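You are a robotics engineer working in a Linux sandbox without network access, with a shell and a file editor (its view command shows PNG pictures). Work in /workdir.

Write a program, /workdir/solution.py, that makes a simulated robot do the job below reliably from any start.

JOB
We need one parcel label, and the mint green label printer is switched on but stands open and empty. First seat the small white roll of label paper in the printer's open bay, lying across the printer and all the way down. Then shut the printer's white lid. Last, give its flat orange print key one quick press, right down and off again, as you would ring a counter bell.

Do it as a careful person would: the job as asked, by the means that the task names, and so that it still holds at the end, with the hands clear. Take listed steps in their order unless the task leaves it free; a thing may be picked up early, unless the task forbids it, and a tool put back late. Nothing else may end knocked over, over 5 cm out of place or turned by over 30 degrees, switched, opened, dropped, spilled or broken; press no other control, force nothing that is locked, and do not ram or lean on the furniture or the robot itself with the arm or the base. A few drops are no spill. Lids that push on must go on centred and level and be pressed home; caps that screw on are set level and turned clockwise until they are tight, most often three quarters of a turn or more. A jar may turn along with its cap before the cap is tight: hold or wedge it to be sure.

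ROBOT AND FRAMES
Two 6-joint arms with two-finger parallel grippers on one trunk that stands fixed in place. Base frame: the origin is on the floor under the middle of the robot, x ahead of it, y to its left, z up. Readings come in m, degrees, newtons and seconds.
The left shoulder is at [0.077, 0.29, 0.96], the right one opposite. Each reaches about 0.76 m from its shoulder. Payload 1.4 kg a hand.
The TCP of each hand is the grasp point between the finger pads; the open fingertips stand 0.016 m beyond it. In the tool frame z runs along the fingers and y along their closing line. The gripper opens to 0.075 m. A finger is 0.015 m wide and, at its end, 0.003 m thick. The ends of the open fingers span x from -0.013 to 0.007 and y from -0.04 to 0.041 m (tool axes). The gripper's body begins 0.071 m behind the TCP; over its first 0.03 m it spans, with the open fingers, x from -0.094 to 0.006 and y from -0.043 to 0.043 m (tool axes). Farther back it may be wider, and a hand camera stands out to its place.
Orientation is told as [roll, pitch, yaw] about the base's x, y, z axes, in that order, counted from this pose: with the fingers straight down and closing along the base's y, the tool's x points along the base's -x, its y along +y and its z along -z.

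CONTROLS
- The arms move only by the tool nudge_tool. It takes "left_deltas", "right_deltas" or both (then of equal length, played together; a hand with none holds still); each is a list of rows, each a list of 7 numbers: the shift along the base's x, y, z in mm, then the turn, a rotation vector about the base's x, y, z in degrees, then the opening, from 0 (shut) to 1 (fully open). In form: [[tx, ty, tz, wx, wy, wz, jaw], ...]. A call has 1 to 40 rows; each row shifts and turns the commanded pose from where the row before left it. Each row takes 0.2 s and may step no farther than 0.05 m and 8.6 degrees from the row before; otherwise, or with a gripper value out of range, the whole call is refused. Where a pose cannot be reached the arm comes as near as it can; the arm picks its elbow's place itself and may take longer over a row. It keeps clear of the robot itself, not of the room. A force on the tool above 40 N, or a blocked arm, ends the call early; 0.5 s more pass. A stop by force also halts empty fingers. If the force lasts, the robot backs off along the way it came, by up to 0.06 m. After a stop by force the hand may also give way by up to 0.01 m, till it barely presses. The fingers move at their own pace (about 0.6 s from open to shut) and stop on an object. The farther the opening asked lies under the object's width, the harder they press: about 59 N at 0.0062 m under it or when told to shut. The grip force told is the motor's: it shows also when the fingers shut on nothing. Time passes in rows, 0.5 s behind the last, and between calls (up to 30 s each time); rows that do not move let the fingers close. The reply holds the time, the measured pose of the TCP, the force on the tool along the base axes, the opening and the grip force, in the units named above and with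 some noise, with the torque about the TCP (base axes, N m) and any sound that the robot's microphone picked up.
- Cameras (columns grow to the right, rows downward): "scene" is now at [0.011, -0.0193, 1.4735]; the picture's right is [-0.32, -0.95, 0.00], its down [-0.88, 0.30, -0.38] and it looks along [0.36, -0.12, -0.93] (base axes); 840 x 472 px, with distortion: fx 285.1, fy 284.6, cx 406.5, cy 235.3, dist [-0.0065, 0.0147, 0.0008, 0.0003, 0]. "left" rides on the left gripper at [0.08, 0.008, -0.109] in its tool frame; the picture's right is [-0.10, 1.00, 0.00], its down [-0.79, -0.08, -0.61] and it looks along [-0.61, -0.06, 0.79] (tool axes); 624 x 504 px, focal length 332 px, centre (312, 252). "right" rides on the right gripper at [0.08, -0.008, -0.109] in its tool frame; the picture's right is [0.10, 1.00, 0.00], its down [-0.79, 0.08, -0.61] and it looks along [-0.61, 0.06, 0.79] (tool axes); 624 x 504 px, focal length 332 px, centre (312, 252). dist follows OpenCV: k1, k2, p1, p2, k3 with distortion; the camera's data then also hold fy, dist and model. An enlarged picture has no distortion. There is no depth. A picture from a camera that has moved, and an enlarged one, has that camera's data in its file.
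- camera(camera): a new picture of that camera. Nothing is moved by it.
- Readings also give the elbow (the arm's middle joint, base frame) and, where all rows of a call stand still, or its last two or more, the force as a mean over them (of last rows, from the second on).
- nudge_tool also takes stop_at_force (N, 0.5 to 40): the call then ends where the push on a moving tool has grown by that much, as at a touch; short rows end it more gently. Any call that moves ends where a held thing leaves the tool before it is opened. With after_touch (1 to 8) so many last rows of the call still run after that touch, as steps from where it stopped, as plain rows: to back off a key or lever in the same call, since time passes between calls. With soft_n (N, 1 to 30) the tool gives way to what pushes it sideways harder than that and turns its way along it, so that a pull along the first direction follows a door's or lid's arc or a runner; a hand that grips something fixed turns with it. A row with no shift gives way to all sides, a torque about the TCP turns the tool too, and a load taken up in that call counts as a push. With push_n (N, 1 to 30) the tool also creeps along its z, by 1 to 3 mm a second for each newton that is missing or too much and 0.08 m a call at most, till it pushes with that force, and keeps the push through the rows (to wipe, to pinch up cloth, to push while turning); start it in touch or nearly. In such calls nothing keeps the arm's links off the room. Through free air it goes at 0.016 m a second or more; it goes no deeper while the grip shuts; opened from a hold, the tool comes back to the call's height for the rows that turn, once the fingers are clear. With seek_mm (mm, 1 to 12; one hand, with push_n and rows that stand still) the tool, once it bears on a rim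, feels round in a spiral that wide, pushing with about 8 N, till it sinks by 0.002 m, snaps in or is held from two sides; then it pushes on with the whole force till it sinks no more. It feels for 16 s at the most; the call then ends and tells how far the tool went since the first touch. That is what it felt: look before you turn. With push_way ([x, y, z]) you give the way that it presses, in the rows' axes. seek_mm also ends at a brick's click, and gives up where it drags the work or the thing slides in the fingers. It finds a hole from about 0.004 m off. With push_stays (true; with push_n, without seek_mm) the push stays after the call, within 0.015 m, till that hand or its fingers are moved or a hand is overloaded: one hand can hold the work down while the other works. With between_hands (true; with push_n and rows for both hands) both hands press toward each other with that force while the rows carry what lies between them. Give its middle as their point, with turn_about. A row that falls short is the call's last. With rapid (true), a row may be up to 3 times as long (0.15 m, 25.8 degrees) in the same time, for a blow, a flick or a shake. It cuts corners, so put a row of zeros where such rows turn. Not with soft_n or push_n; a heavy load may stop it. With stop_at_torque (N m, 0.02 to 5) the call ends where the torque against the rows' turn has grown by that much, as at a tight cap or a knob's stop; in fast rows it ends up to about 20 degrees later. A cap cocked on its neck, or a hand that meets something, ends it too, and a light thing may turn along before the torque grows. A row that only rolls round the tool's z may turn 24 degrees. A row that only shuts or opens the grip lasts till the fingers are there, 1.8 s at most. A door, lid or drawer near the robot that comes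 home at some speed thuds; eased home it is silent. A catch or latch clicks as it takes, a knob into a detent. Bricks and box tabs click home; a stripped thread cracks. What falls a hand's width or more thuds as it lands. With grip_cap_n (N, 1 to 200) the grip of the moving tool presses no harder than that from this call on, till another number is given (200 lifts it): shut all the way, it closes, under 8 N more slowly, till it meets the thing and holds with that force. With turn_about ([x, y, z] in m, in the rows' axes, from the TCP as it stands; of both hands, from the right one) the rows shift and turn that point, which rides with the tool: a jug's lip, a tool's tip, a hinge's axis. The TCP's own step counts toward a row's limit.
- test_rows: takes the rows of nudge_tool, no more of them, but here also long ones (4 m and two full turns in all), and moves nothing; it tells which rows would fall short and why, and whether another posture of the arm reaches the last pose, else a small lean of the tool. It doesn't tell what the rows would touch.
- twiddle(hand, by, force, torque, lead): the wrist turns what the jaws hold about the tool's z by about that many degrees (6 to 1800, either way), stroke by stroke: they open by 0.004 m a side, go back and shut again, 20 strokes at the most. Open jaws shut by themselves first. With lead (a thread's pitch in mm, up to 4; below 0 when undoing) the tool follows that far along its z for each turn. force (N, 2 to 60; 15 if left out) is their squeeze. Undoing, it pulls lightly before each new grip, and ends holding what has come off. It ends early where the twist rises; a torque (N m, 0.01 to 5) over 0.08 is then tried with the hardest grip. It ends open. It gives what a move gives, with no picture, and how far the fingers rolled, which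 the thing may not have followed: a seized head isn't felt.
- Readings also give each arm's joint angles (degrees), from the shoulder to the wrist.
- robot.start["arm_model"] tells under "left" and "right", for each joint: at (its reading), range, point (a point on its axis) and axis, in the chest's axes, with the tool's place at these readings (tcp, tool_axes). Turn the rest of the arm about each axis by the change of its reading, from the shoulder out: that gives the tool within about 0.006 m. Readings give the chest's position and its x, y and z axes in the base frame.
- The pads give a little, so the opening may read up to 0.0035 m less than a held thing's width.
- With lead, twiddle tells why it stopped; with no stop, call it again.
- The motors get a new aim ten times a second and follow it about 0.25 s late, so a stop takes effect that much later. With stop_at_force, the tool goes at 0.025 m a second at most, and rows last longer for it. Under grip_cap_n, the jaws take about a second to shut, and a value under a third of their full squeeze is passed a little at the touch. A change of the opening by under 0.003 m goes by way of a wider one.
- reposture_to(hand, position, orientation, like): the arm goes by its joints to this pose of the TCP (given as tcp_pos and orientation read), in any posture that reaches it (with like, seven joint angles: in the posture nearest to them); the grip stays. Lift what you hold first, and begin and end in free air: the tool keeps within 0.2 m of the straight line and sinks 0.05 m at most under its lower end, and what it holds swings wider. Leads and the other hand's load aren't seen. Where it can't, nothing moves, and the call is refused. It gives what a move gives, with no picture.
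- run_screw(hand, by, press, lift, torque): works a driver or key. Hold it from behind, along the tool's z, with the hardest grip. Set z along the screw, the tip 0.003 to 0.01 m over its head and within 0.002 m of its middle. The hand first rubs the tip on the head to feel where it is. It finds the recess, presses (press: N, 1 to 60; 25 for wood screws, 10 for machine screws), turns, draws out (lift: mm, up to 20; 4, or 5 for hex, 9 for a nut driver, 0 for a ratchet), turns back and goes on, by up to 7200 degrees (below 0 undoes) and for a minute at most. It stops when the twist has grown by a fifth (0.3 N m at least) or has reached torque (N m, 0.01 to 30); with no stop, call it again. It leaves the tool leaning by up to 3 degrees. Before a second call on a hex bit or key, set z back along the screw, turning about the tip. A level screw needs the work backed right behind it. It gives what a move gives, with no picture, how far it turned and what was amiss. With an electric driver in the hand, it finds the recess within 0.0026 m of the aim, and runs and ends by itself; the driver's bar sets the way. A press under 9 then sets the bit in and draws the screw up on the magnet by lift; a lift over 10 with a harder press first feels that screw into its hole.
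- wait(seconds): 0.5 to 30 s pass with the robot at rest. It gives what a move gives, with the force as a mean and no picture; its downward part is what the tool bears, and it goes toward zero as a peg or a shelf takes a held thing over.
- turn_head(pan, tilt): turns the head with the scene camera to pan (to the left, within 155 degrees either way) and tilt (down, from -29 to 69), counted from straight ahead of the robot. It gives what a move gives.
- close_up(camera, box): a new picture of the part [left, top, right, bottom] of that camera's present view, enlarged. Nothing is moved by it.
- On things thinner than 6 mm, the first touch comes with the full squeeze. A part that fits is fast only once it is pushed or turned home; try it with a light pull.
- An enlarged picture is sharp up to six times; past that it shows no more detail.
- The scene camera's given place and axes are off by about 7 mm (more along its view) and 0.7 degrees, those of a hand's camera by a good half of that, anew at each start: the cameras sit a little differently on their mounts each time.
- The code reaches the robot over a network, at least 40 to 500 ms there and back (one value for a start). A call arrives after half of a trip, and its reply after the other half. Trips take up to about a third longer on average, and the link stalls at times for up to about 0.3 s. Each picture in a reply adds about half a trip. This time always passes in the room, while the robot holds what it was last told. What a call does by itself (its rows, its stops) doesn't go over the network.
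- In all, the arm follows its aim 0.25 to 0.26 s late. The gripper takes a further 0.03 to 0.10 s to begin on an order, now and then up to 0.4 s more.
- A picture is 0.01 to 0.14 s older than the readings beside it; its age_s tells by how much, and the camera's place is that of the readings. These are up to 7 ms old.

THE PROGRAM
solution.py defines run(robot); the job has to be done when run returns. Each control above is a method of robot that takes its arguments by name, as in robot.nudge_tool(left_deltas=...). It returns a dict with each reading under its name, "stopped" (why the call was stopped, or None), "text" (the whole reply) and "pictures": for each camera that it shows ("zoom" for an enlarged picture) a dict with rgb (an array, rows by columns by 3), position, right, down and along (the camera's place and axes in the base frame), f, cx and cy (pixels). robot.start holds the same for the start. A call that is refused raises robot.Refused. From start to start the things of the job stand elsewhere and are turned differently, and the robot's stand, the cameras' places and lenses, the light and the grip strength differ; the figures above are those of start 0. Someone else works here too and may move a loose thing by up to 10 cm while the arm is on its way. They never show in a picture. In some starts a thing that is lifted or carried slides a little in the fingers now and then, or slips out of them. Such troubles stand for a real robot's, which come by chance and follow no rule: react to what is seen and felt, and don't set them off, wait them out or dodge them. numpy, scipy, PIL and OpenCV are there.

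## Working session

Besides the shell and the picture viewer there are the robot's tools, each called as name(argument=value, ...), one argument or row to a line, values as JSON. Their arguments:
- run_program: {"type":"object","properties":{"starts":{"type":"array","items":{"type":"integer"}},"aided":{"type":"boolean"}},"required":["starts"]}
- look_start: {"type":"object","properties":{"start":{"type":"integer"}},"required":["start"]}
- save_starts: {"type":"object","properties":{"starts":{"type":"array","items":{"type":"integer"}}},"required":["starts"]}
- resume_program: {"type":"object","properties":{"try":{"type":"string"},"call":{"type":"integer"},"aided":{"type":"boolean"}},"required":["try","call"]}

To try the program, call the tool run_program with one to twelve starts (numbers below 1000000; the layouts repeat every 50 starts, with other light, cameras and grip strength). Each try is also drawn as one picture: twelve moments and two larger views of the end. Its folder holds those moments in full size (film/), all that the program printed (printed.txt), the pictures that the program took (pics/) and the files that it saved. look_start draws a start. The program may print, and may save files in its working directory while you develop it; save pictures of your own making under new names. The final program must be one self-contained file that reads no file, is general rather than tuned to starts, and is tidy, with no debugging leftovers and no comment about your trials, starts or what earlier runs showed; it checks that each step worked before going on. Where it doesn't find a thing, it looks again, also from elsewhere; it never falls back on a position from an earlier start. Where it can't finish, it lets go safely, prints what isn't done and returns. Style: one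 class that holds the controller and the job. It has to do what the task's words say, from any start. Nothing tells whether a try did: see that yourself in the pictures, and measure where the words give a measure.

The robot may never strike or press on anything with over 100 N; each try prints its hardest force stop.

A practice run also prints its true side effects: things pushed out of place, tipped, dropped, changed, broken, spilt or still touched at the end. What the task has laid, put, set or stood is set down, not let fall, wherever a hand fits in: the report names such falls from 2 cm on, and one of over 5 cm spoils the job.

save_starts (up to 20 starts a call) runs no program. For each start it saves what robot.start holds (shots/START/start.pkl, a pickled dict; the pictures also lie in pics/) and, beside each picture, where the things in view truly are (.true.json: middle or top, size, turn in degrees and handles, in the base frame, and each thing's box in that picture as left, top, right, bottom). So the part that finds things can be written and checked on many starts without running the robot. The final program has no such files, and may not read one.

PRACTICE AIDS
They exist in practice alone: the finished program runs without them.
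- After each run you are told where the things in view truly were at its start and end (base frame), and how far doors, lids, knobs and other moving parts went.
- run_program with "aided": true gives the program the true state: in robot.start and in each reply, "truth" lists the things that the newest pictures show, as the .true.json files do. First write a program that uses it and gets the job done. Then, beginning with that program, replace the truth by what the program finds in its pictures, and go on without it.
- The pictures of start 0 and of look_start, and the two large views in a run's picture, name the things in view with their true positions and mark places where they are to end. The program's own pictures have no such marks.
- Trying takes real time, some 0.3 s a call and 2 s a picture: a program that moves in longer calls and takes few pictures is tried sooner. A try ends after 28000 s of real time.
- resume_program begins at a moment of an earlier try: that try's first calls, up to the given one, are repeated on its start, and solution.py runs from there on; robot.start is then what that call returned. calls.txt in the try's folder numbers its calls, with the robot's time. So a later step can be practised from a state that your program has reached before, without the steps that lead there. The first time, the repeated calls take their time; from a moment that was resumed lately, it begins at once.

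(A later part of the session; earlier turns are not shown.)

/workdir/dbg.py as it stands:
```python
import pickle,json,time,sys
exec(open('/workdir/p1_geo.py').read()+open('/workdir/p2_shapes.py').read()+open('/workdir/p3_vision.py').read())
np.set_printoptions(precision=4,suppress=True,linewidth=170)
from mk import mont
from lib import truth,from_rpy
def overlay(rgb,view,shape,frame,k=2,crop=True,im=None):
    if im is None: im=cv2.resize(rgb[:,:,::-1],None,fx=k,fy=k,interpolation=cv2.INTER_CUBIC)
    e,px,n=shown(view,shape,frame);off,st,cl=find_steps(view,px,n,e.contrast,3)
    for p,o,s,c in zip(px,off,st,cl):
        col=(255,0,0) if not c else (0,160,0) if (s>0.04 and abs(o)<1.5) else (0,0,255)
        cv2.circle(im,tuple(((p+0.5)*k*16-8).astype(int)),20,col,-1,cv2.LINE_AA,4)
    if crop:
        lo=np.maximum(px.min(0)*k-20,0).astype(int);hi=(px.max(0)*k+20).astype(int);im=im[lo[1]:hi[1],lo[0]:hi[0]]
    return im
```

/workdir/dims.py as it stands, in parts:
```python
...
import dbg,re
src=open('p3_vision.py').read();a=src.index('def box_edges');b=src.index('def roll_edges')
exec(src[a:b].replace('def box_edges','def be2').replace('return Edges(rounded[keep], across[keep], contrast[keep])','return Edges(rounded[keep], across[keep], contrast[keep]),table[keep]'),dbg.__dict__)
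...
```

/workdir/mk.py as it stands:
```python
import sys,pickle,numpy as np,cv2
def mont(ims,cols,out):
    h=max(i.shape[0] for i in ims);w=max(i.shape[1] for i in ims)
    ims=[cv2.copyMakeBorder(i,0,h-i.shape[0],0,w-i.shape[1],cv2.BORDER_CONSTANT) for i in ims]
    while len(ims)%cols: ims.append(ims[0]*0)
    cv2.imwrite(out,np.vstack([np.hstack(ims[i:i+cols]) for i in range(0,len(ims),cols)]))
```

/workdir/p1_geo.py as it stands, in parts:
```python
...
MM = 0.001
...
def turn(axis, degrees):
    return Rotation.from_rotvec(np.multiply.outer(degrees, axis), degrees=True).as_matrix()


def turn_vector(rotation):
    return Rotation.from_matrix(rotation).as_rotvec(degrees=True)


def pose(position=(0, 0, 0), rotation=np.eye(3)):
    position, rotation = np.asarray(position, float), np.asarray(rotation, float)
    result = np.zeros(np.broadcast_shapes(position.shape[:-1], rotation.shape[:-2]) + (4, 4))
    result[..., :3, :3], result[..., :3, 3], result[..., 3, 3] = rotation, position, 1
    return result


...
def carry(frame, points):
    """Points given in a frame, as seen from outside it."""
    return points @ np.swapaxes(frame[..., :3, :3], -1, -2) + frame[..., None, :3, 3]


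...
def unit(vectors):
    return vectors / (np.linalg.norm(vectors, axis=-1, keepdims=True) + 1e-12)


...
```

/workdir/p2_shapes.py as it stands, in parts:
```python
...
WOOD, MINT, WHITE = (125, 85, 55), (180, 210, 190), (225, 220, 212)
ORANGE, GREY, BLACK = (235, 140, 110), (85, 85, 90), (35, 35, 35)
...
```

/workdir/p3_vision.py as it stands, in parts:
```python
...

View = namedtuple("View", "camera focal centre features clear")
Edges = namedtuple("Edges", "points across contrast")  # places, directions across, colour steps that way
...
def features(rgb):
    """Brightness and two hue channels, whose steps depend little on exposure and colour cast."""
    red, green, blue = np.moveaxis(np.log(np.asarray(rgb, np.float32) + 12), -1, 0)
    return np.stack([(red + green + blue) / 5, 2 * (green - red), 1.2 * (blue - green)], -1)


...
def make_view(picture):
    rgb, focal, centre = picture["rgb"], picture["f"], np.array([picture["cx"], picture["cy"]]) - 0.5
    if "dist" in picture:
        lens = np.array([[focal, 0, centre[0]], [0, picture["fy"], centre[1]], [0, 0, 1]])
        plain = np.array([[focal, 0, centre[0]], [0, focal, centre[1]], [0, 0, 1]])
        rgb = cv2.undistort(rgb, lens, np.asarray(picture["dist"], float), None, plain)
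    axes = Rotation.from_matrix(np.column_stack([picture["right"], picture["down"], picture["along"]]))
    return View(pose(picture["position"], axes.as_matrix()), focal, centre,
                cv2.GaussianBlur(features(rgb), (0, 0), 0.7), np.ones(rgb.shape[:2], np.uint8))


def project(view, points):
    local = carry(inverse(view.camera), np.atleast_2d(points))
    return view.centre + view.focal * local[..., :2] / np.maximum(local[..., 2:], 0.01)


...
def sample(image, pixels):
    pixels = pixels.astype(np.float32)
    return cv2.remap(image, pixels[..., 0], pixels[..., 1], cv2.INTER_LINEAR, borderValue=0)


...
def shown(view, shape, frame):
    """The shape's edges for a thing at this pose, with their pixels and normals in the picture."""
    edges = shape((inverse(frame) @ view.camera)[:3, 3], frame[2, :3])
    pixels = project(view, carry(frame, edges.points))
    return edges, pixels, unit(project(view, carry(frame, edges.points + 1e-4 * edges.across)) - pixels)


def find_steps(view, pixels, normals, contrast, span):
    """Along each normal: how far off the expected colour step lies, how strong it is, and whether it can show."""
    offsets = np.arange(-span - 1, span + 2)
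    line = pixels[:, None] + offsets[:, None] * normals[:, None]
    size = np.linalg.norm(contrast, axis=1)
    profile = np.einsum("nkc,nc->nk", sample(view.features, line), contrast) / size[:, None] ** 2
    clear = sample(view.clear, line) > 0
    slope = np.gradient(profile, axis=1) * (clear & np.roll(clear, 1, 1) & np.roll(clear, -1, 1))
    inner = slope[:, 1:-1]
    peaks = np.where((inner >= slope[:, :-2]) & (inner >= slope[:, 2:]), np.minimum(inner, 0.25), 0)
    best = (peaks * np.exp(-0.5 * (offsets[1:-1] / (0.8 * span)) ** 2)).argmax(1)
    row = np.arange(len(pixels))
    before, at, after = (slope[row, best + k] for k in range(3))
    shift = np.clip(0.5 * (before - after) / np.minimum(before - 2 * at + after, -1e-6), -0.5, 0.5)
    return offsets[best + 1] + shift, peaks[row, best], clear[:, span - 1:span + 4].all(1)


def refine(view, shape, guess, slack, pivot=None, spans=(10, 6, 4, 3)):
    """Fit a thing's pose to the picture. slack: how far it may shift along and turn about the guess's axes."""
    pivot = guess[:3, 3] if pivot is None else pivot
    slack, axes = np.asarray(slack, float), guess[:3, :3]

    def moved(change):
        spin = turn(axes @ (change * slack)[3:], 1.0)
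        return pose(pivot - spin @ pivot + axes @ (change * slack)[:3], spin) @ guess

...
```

View /workdir/v/a.png

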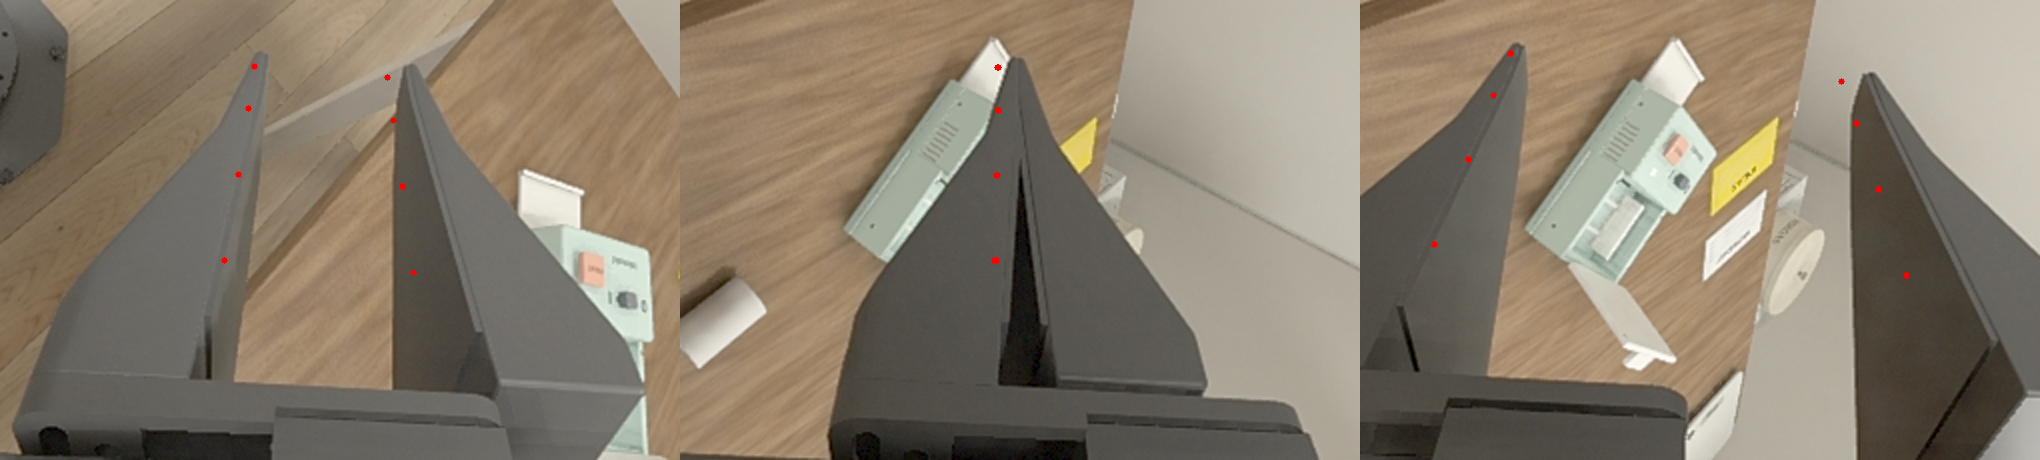

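```bash
cd /workdir; cat > fing2.py <<'E'
from dbg import *
D=[(k,View(*v),o,rgb) for k,v,o,rgb in pickle.load(open('fd.pkl','rb'))]
for d in D[80:]: print(d[1].camera[:3,3]*1000,end=' ')
print()
M={h:pose([0.080,0.008*sd,-0.109],Rotation.from_matrix([d[1].camera[:3,:3] for d in D[:80] if d[0][1]==h]).mean().as_matrix()) for h,sd in(('left',1),('right',-1))}
D=[(k,v._replace(camera=M[k[1]]),o,r) for k,v,o,r in D]
V0=np.array([(-36,1,-40),(-24,.5,-20),(-13,0,0),(-8,0,8),(-2,0,16),(3,0.5,16),(3,2.5,16),(4,6,0),(5,8.5,-10),(7,13,-20),(9,23,-40)],float)
def fshape(V,o):
    P=[];A=[];W=[];sg=[]
    for sd in(1,-1):
        for i in range(len(V)-1):
            n=max(1,int(np.linalg.norm(V[i+1]-V[i])/1.5));
            for t in (np.arange(n)+.5)/n:
                w=np.zeros(len(V));w[i]=1-t;w[i+1]=t;W.append(w);sg.append(sd);A.append((V[i+1]-V[i])*[1,sd,1]*sd)
    W=np.array(W);sg=np.array(sg);P=(W@V*MM+[0,o/2,0])*np.c_[sg*0+1,sg,sg*0+1];A=np.array(A)
    keep=np.ones(len(P),bool) if o>0.01 else W[:,5:].sum(1)>0.99
    def sh(eye,up):
        return Edges(P[keep],unit(np.cross(A,P-eye))[keep]*SG,np.tile(features(WOOD)-features(BLACK),(keep.sum(),1)))
    return sh,W[keep],sg[keep]
SG=1
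e,px,n=shown(D[0][1],fshape(V0,0.075)[0],pose())
i=px[:,1].argmin()
if n[i,1]>0: SG=-1
V=V0.copy();C={k:pose() for k,*_ in D};sl=np.array([.003,.003,.003,.3,.3,.3])
for it,span in enumerate([10,8,6,4,3,3,2,2,2]):
    N=V.size;sig=np.full(V.shape,5.);sig[:,2]=0.01;sig[:6,1]=1;sig[4,1]=.01;H=np.diag(1/sig.ravel()**2);g=-H@(V-V0).ravel();ms=[]
    for key in C:
        A=np.eye(6);B=np.zeros((N,6));a=None;fr=C[key]
        piv=M[key[1]][:3,3]
        if it<3:
            k,v,o,_=[d for d in D if d[0]==key][0];f=refine(v,fshape(V,o)[0],pose(),sl,piv,spans=(20,12,6,4));fr=f.pose
        cur=np.r_[carry(fr,piv[None])[0]-piv,turn_vector(fr[:3,:3])]/sl;a=-cur
        mv=lambda c:pose(piv-turn(c[3:]*sl[3:],1.)@piv+c[:3]*sl[:3],turn(c[3:]*sl[3:],1.))
        for k,v,o,_ in D:
            if k!=key: continue
            sh,W,sg=fshape(V,o);e,px,n=shown(v,sh,fr);off,st,cl=find_steps(v,px,n,e.contrast,span)
            J3=np.array([((project(v,carry(fr,e.points+d))-px)*n).sum(1) for d in (X*MM,Y*MM*sg[:,None],Z*MM)]).T
            J=(W[:,:,None]*J3[:,None]).reshape(len(px),-1)
            Jp=np.array([((project(v,carry(mv(cur+0.01*s),e.points))-px)*n).sum(1)*100 for s in np.eye(6)]).T
            wt=cl*(st>0.04)*np.minimum(st/0.15,1)/(1+(off/(span/2.5))**2)*(1 if o>0.07 else 4);ms.append(np.mean((st>0.04)&(abs(off)<1)))
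            H+=J.T*wt@J;g+=J.T@(wt*off);A+=Jp.T*wt@Jp;B+=J.T*wt@Jp;a+=Jp.T@(wt*off)
        H-=B@np.linalg.solve(A,B.T);g-=B@np.linalg.solve(A,a);C[key]=(cur,A,B,a,piv)
    d=np.linalg.solve(H,g);V=V+d.reshape(V.shape);cs=[]
    for key,(cur,A,B,a,piv) in C.items():
        c=cur+np.linalg.solve(A,a-B.T@d);cs.append(c*sl*[1e3,1e3,1e3,1,1,1]);C[key]=pose(piv-turn(c[3:]*sl[3:],1.)@piv+c[:3]*sl[:3],turn(c[3:]*sl[3:],1.))
    print(np.mean(ms).round(2),np.min(ms).round(2),np.round(ms[80:],2))
cs=np.array(cs);print(SG,V.round(1).tolist());print(cs[::2].mean(0),cs[1::2].mean(0),cs.std(0),np.abs(cs).max(0),cs[21])
mont([overlay(D[i][3],D[i][1],fshape(V,D[i][2])[0],C[D[i][0]],3) for i in (-1,-3,-4,0)],2,'v/a.png')
E
python3 fing2.py
```

```text
[  80.7243   -8.6051 -110.8545] [  79.9621   -8.7917 -110.6489] [  81.28     -7.4845 -110.6348] [  81.1451   -7.7473 -110.3324] [  80.011    -7.1846 -110.5433] [  79.7127   -8.5827 -110.4887] [  79.3195   -8.7239 -110.1814] [  79.4259   -8.6843 -110.0817] [  80.3306   -8.4495 -111.0511] [  78.9351   -7.2738 -110.2871] [  81.0392   -6.6173 -109.9825] [  81.1407   -6.6472 -109.7927] [  78.846    -6.8273 -109.3447] [  81.9916   -7.3561 -109.2668] 
0.25 0.07 [0.27 0.25 0.28 0.22 0.32 0.3  0.36 0.2  0.25 0.19 0.29 0.28 0.22 0.19]
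0.75 0.2 [0.8  0.78 0.84 0.81 0.68 0.64 0.82 0.78 0.83 0.8  0.75 0.89 0.73 0.88]
0.83 0.24 [0.88 0.86 0.89 0.82 0.81 0.76 0.86 0.84 0.89 0.86 0.91 0.92 0.83 0.83]
0.87 0.24 [0.91 0.86 0.92 0.87 0.82 0.79 0.93 0.87 0.91 0.9  0.93 0.94 0.85 0.86]
0.87 0.23 [0.9  0.86 0.92 0.87 0.83 0.79 0.93 0.87 0.91 0.9  0.93 0.94 0.85 0.86]
0.87 0.23 [0.9  0.85 0.92 0.87 0.83 0.79 0.93 0.87 0.89 0.9  0.94 0.94 0.84 0.86]
0.87 0.23 [0.9  0.84 0.93 0.87 0.83 0.79 0.93 0.87 0.89 0.9  0.93 0.94 0.86 0.87]
0.87 0.22 [0.9  0.84 0.93 0.87 0.83 0.78 0.92 0.87 0.89 0.9  0.93 0.94 0.84 0.87]
0.87 0.22 [0.9  0.84 0.93 0.87 0.82 0.78 0.93 0.88 0.89 0.9  0.93 0.94 0.85 0.85]
1 [[-52.1, 2.1, -40.0], [-35.6, 1.3, -20.0], [-17.6, -0.1, 0.0], [-10.3, -0.2, 8.0], [-3.6, 0.0, 16.0], [5.1, 0.1, 16.0], [7.4, 1.4, 16.0], [7.8, 4.1, -0.0], [7.4, 6.0, -10.0], [8.2, 9.0, -20.0], [8.0, 17.7, -40.0]]
[-0.2696  0.0315 -0.895   0.065   0.01    0.0299] [ 0.0606 -0.5629 -3.4555 -0.1101 -0.0544 -0.034 ] [3.1363 2.5792 3.7124 0.2301 0.1971 0.158 ] [ 7.6615  8.1006 11.5091  0.6647  0.4672  0.5092] [-2.4071  2.8547 -2.5167 -0.4623  0.0645 -0.1847]
```

View /workdir/v/a.png

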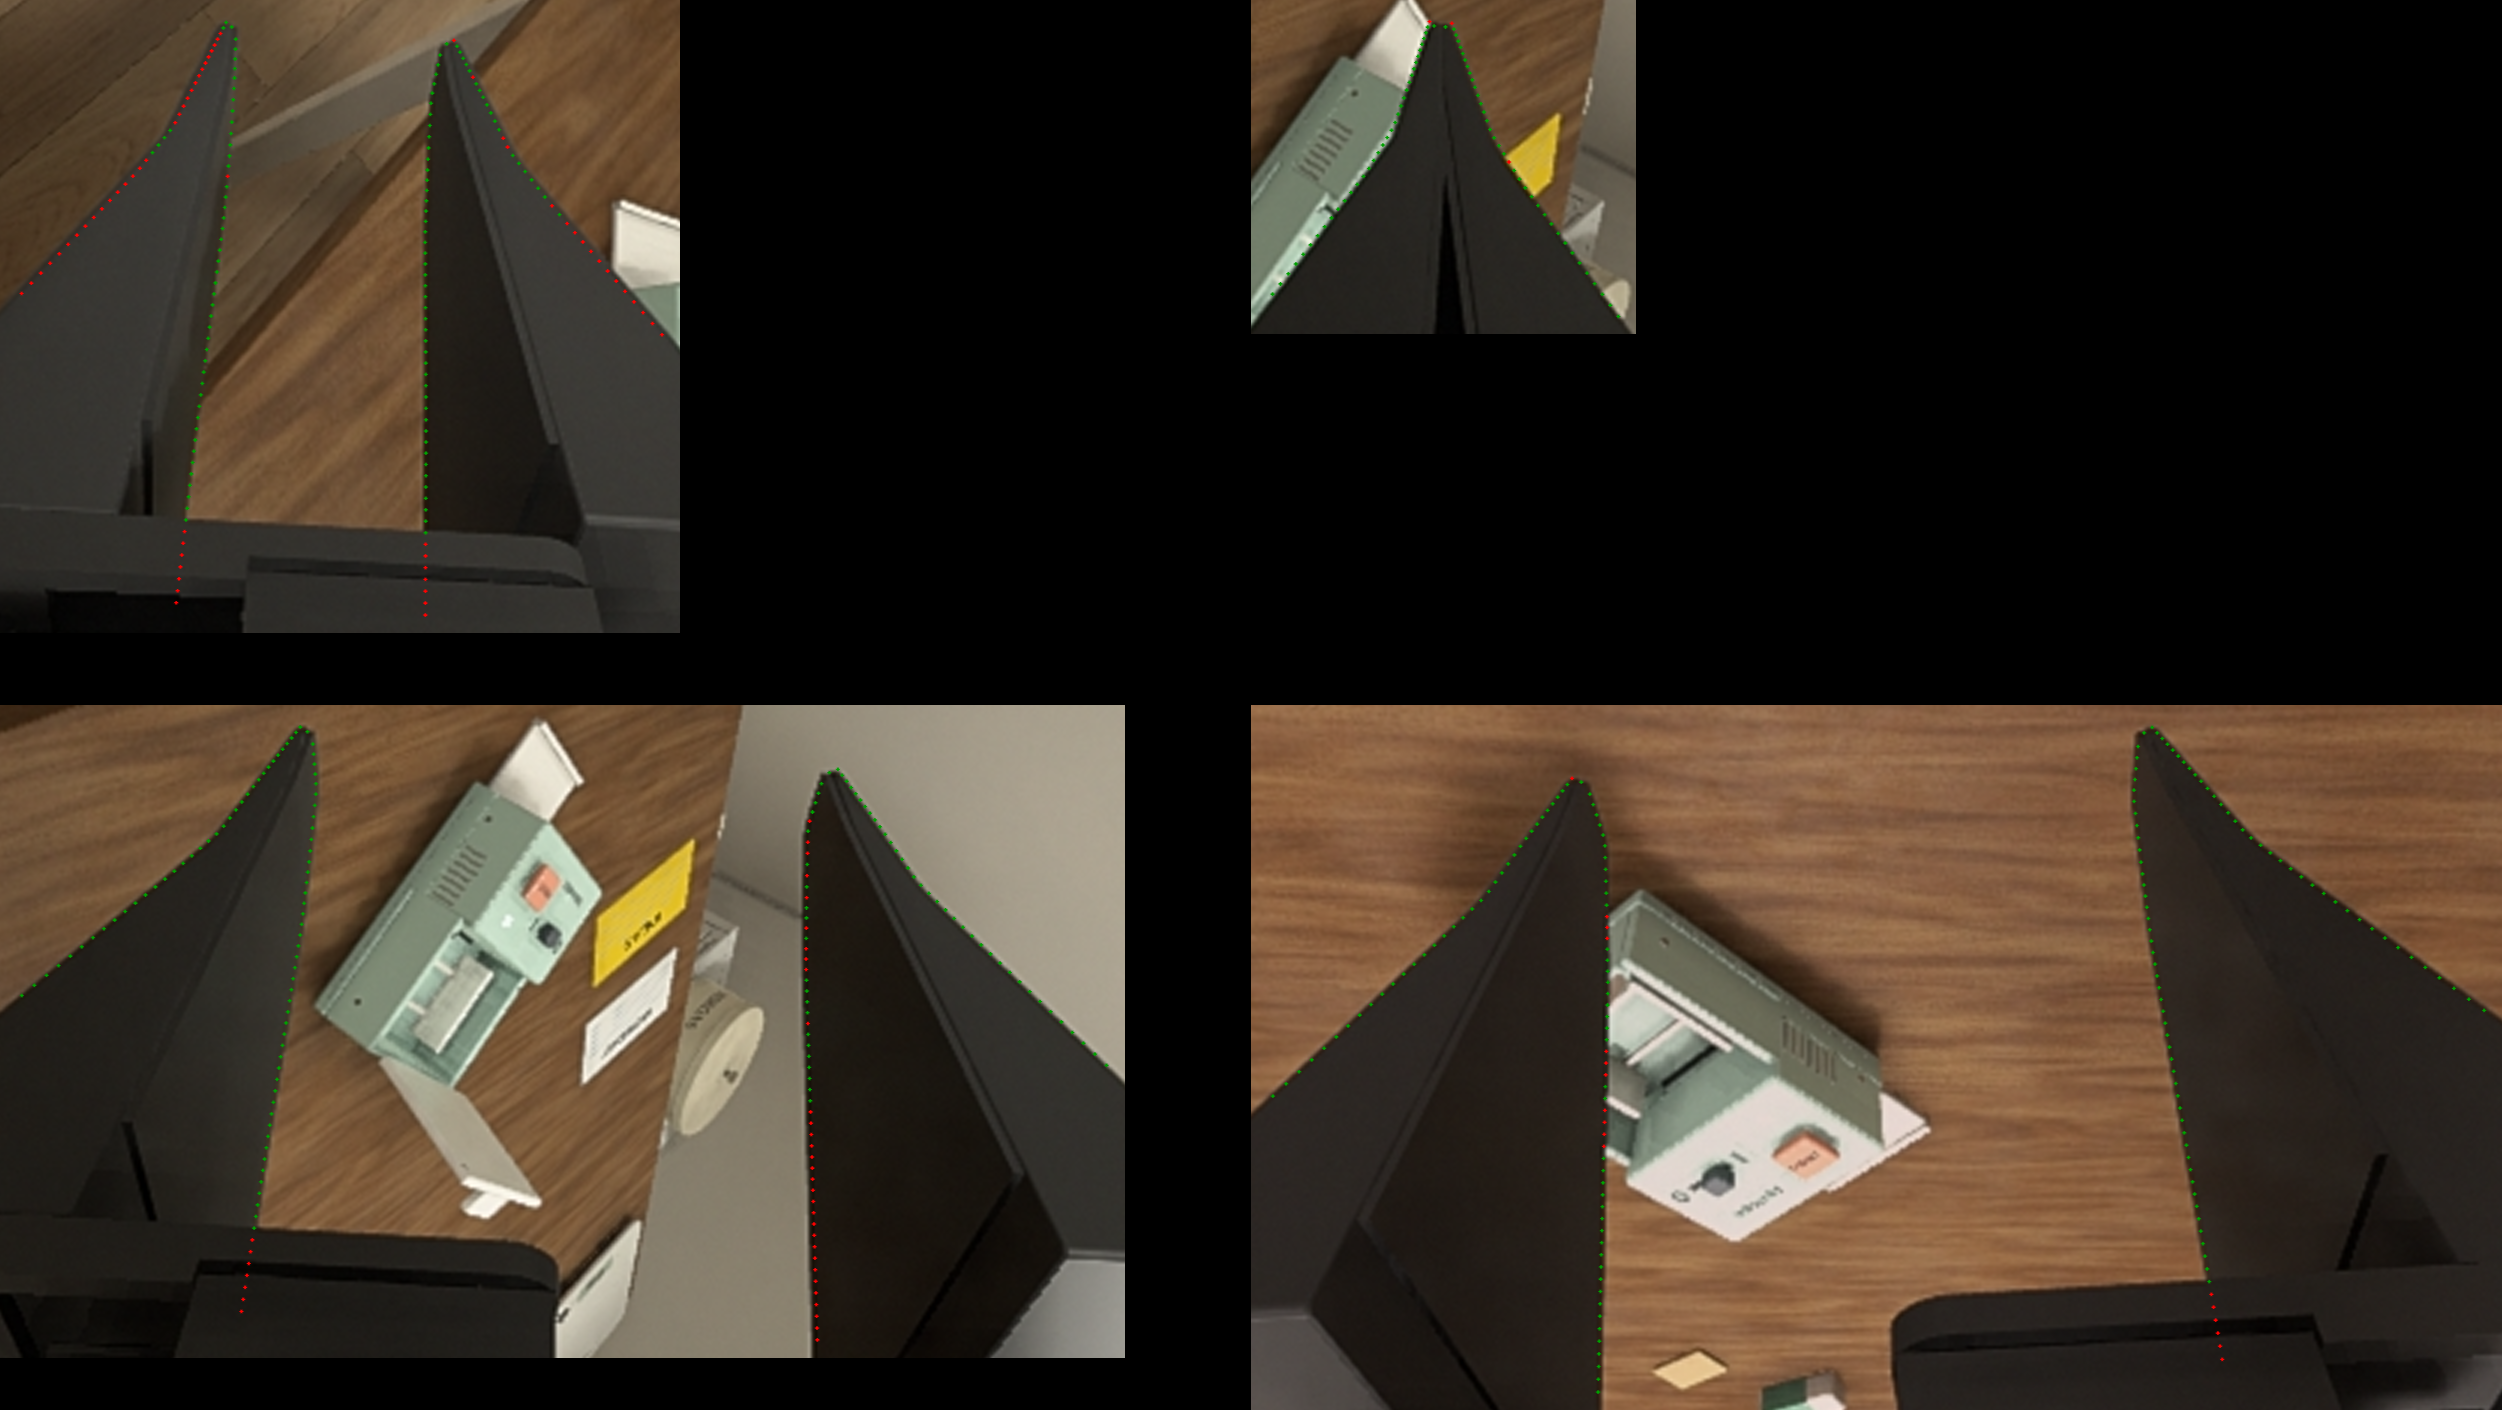

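```bash
cd /workdir; python3 - <<'E'
s=open('p3_vision.py').read()
s=s.replace('"camera focal centre features clear"','"camera focal centre rgb features clear"')
s=s.replace("""    return View(pose(picture["position"], axes.as_matrix()), focal, centre,
                cv2.GaussianBlur(features(rgb), (0, 0), 0.7), np.ones(rgb.shape[:2], np.uint8))""","""    rgb = cv2.GaussianBlur(rgb.astype(np.float32), (0, 0), 0.7)
    return View(pose(picture["position"], axes.as_matrix()), focal, centre, rgb, features(rgb),
                np.ones(rgb.shape[:2], np.uint8))""")
a=s.index("    row = np.arange(len(pixels))\n    before");b=s.index("def refine")
s=s[:a]+'''    # The logarithm pulls a step toward its dark side, so its exact place comes from the plain colours.
    near = offsets[best + 1, None] + np.arange(-3, 4)
    colours = sample(view.rgb, pixels[:, None] + near[..., None] * normals[:, None])
    rise = np.einsum("nkc,nc->nk", colours[:, 2:] - colours[:, :-2], colours[:, 4] - colours[:, 2])
    row, top = np.arange(len(pixels)), rise[:, 1:-1].argmax(1)
    before, at, after = (rise[row, top + k] for k in range(3))
    shift = np.clip(0.5 * (before - after) / np.minimum(before - 2 * at + after, -1e-6), -0.5, 0.5)
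    return near[row, top + 2] + shift, peaks[row, best], clear[:, span - 1:span + 4].all(1)


'''+s[b:]
open('p3_vision.py','w').write(s)
E
python3 t1.py | cut -c1-110; python3 dims.py | tail -2; python3 fing.py >/dev/null; sed -i 's/^V0=.*/V0=np.array([(-44,1.7,-30),(-35.6,1.3,-20),(-17.6,0,0),(-10.3,0,8),(-3.6,0,16),(5,0,16),(7,2,16),(7.5,4.3,0),(7.5,6,-10),(8,9,-20),(8,17.7,-40)],float)/' fing2.py; python3 fing2.py | tail -3
```

```text
009_start9 pz 0.87 512 [  7.829  -12.9153  -3.6526] [-0.2202 -0.0445 -0.9183] 1.94 0.33
009_start14 pz 0.82 576 [ 2.5174 -2.6972  6.6173] [0.1385 0.3216 0.0643] 2.11 0.29
009_start2 pz 0.95 547 [ 6.0447 -4.0946 -0.8722] [ 0.266  -0.35   -0.4788] 2.34 0.4
009_start8 pz 0.81 522 [ 0.1026 -3.4897  0.2982] [-0.6951 -0.1862  0.2813] 2.42 0.38
007_start10 pz 0.88 576 [-5.8457 -4.4441  3.1347] [-0.2263 -0.2967 -0.9725] 2.84 0.36
007_start10 h0_0 0.89 575 [-0.5554  7.0511  3.6461] [ 0.893   0.565  -1.0109] 0.19 0.32
007_start10 h0_-25 0.91 221 [0.8751 8.6276 4.5698] [ 1.3163  0.2379 -0.6168] 0.24 0.31
007_start10 h65_0 0.85 558 [-7.5771  6.8153  3.5183] [ 1.058   0.9243 -0.9403] 0.23 0.28
007_start10 h65_20 0.84 534 [-7.3509  5.7117  3.4558] [ 0.8385  0.9407 -0.9685] 0.23 0.29
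007_start10 h120_0 0.85 485 [-7.3054  0.9811  4.6662] [ 1.2438  0.9229 -1.3153] 0.2 0.33
007_start10 h-40_0 0.9 446 [3.1205 4.7239 3.2734] [ 0.9624  0.2433 -0.9711] 0.28 0.38
[0.86 0.89 0.94 0.86 0.88 0.87 0.87 0.89 0.88 0.86 0.9 ]
{'bx0': -43.0, 'hx1': 106.8, 'w': 50.0, 'hx0': 37.1, 'hz': 58.0, 'wi': 45.3, 'wz': 47.7, 'bwx': -42.4, 'bwz': 47.7, 'c0': -28.1, 'c1': 27.6, 'cyi': 29.1, 'cyo': 33.0, 'cz': 36.1, 'r0': 12.1, 'r1': 15.7, 'r2': -16.0, 'r3': -12.4, 'rz': 15.3, 'k0': 66.0, 'k1': 88.0, 'k2': 16.9, 'k3': 39.1, 'kz': 66.7, 's0': 56.3, 's1': 67.7, 's2': -17.8, 's3': -6.0, 'sz': 68.3, 'tw': 35.9, 'tz': 4.6, 't0': 156.0, 't1': 160.2, 'tlw': 35.9, 'tlz': 8.4, 'l0': 1.4, 'l1': 80.5, 'lw': 50.0, 'l2': -5.1, 'l3': 0.1, 'a0': 72.9, 'a1': 78.5, 'aw': 15.0, 'a3': 16.1, 'fz': 11.2, 'bz': 1.7, 'tb': 1.3}
0.93 0.23 [0.93 0.9  0.99 0.91 0.89 0.85 0.97 0.92 0.95 0.94 1.   0.98 0.94 0.95]
1 [[-43.8, 1.4, -30.0], [-34.9, 0.8, -20.0], [-17.5, -0.3, 0.0], [-10.4, -0.3, 8.0], [-4.8, -0.0, 16.0], [4.2, 0.0, 16.0], [7.3, 1.5, 16.0], [7.9, 4.0, -0.0], [7.2, 6.2, -10.0], [8.4, 8.6, -20.0], [8.4, 17.1, -40.0]]
[-0.0839  0.0926 -0.0999  0.11    0.0277  0.0211] [ 0.0816 -0.5605 -2.2388 -0.1383 -0.0398 -0.016 ] [3.121  2.5912 3.6547 0.2287 0.165  0.1393] [ 7.3673  8.1107 10.3491  0.5978  0.4223  0.3829] [-1.8715  3.369  -1.2797 -0.4024 -0.1396  0.0188]
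```

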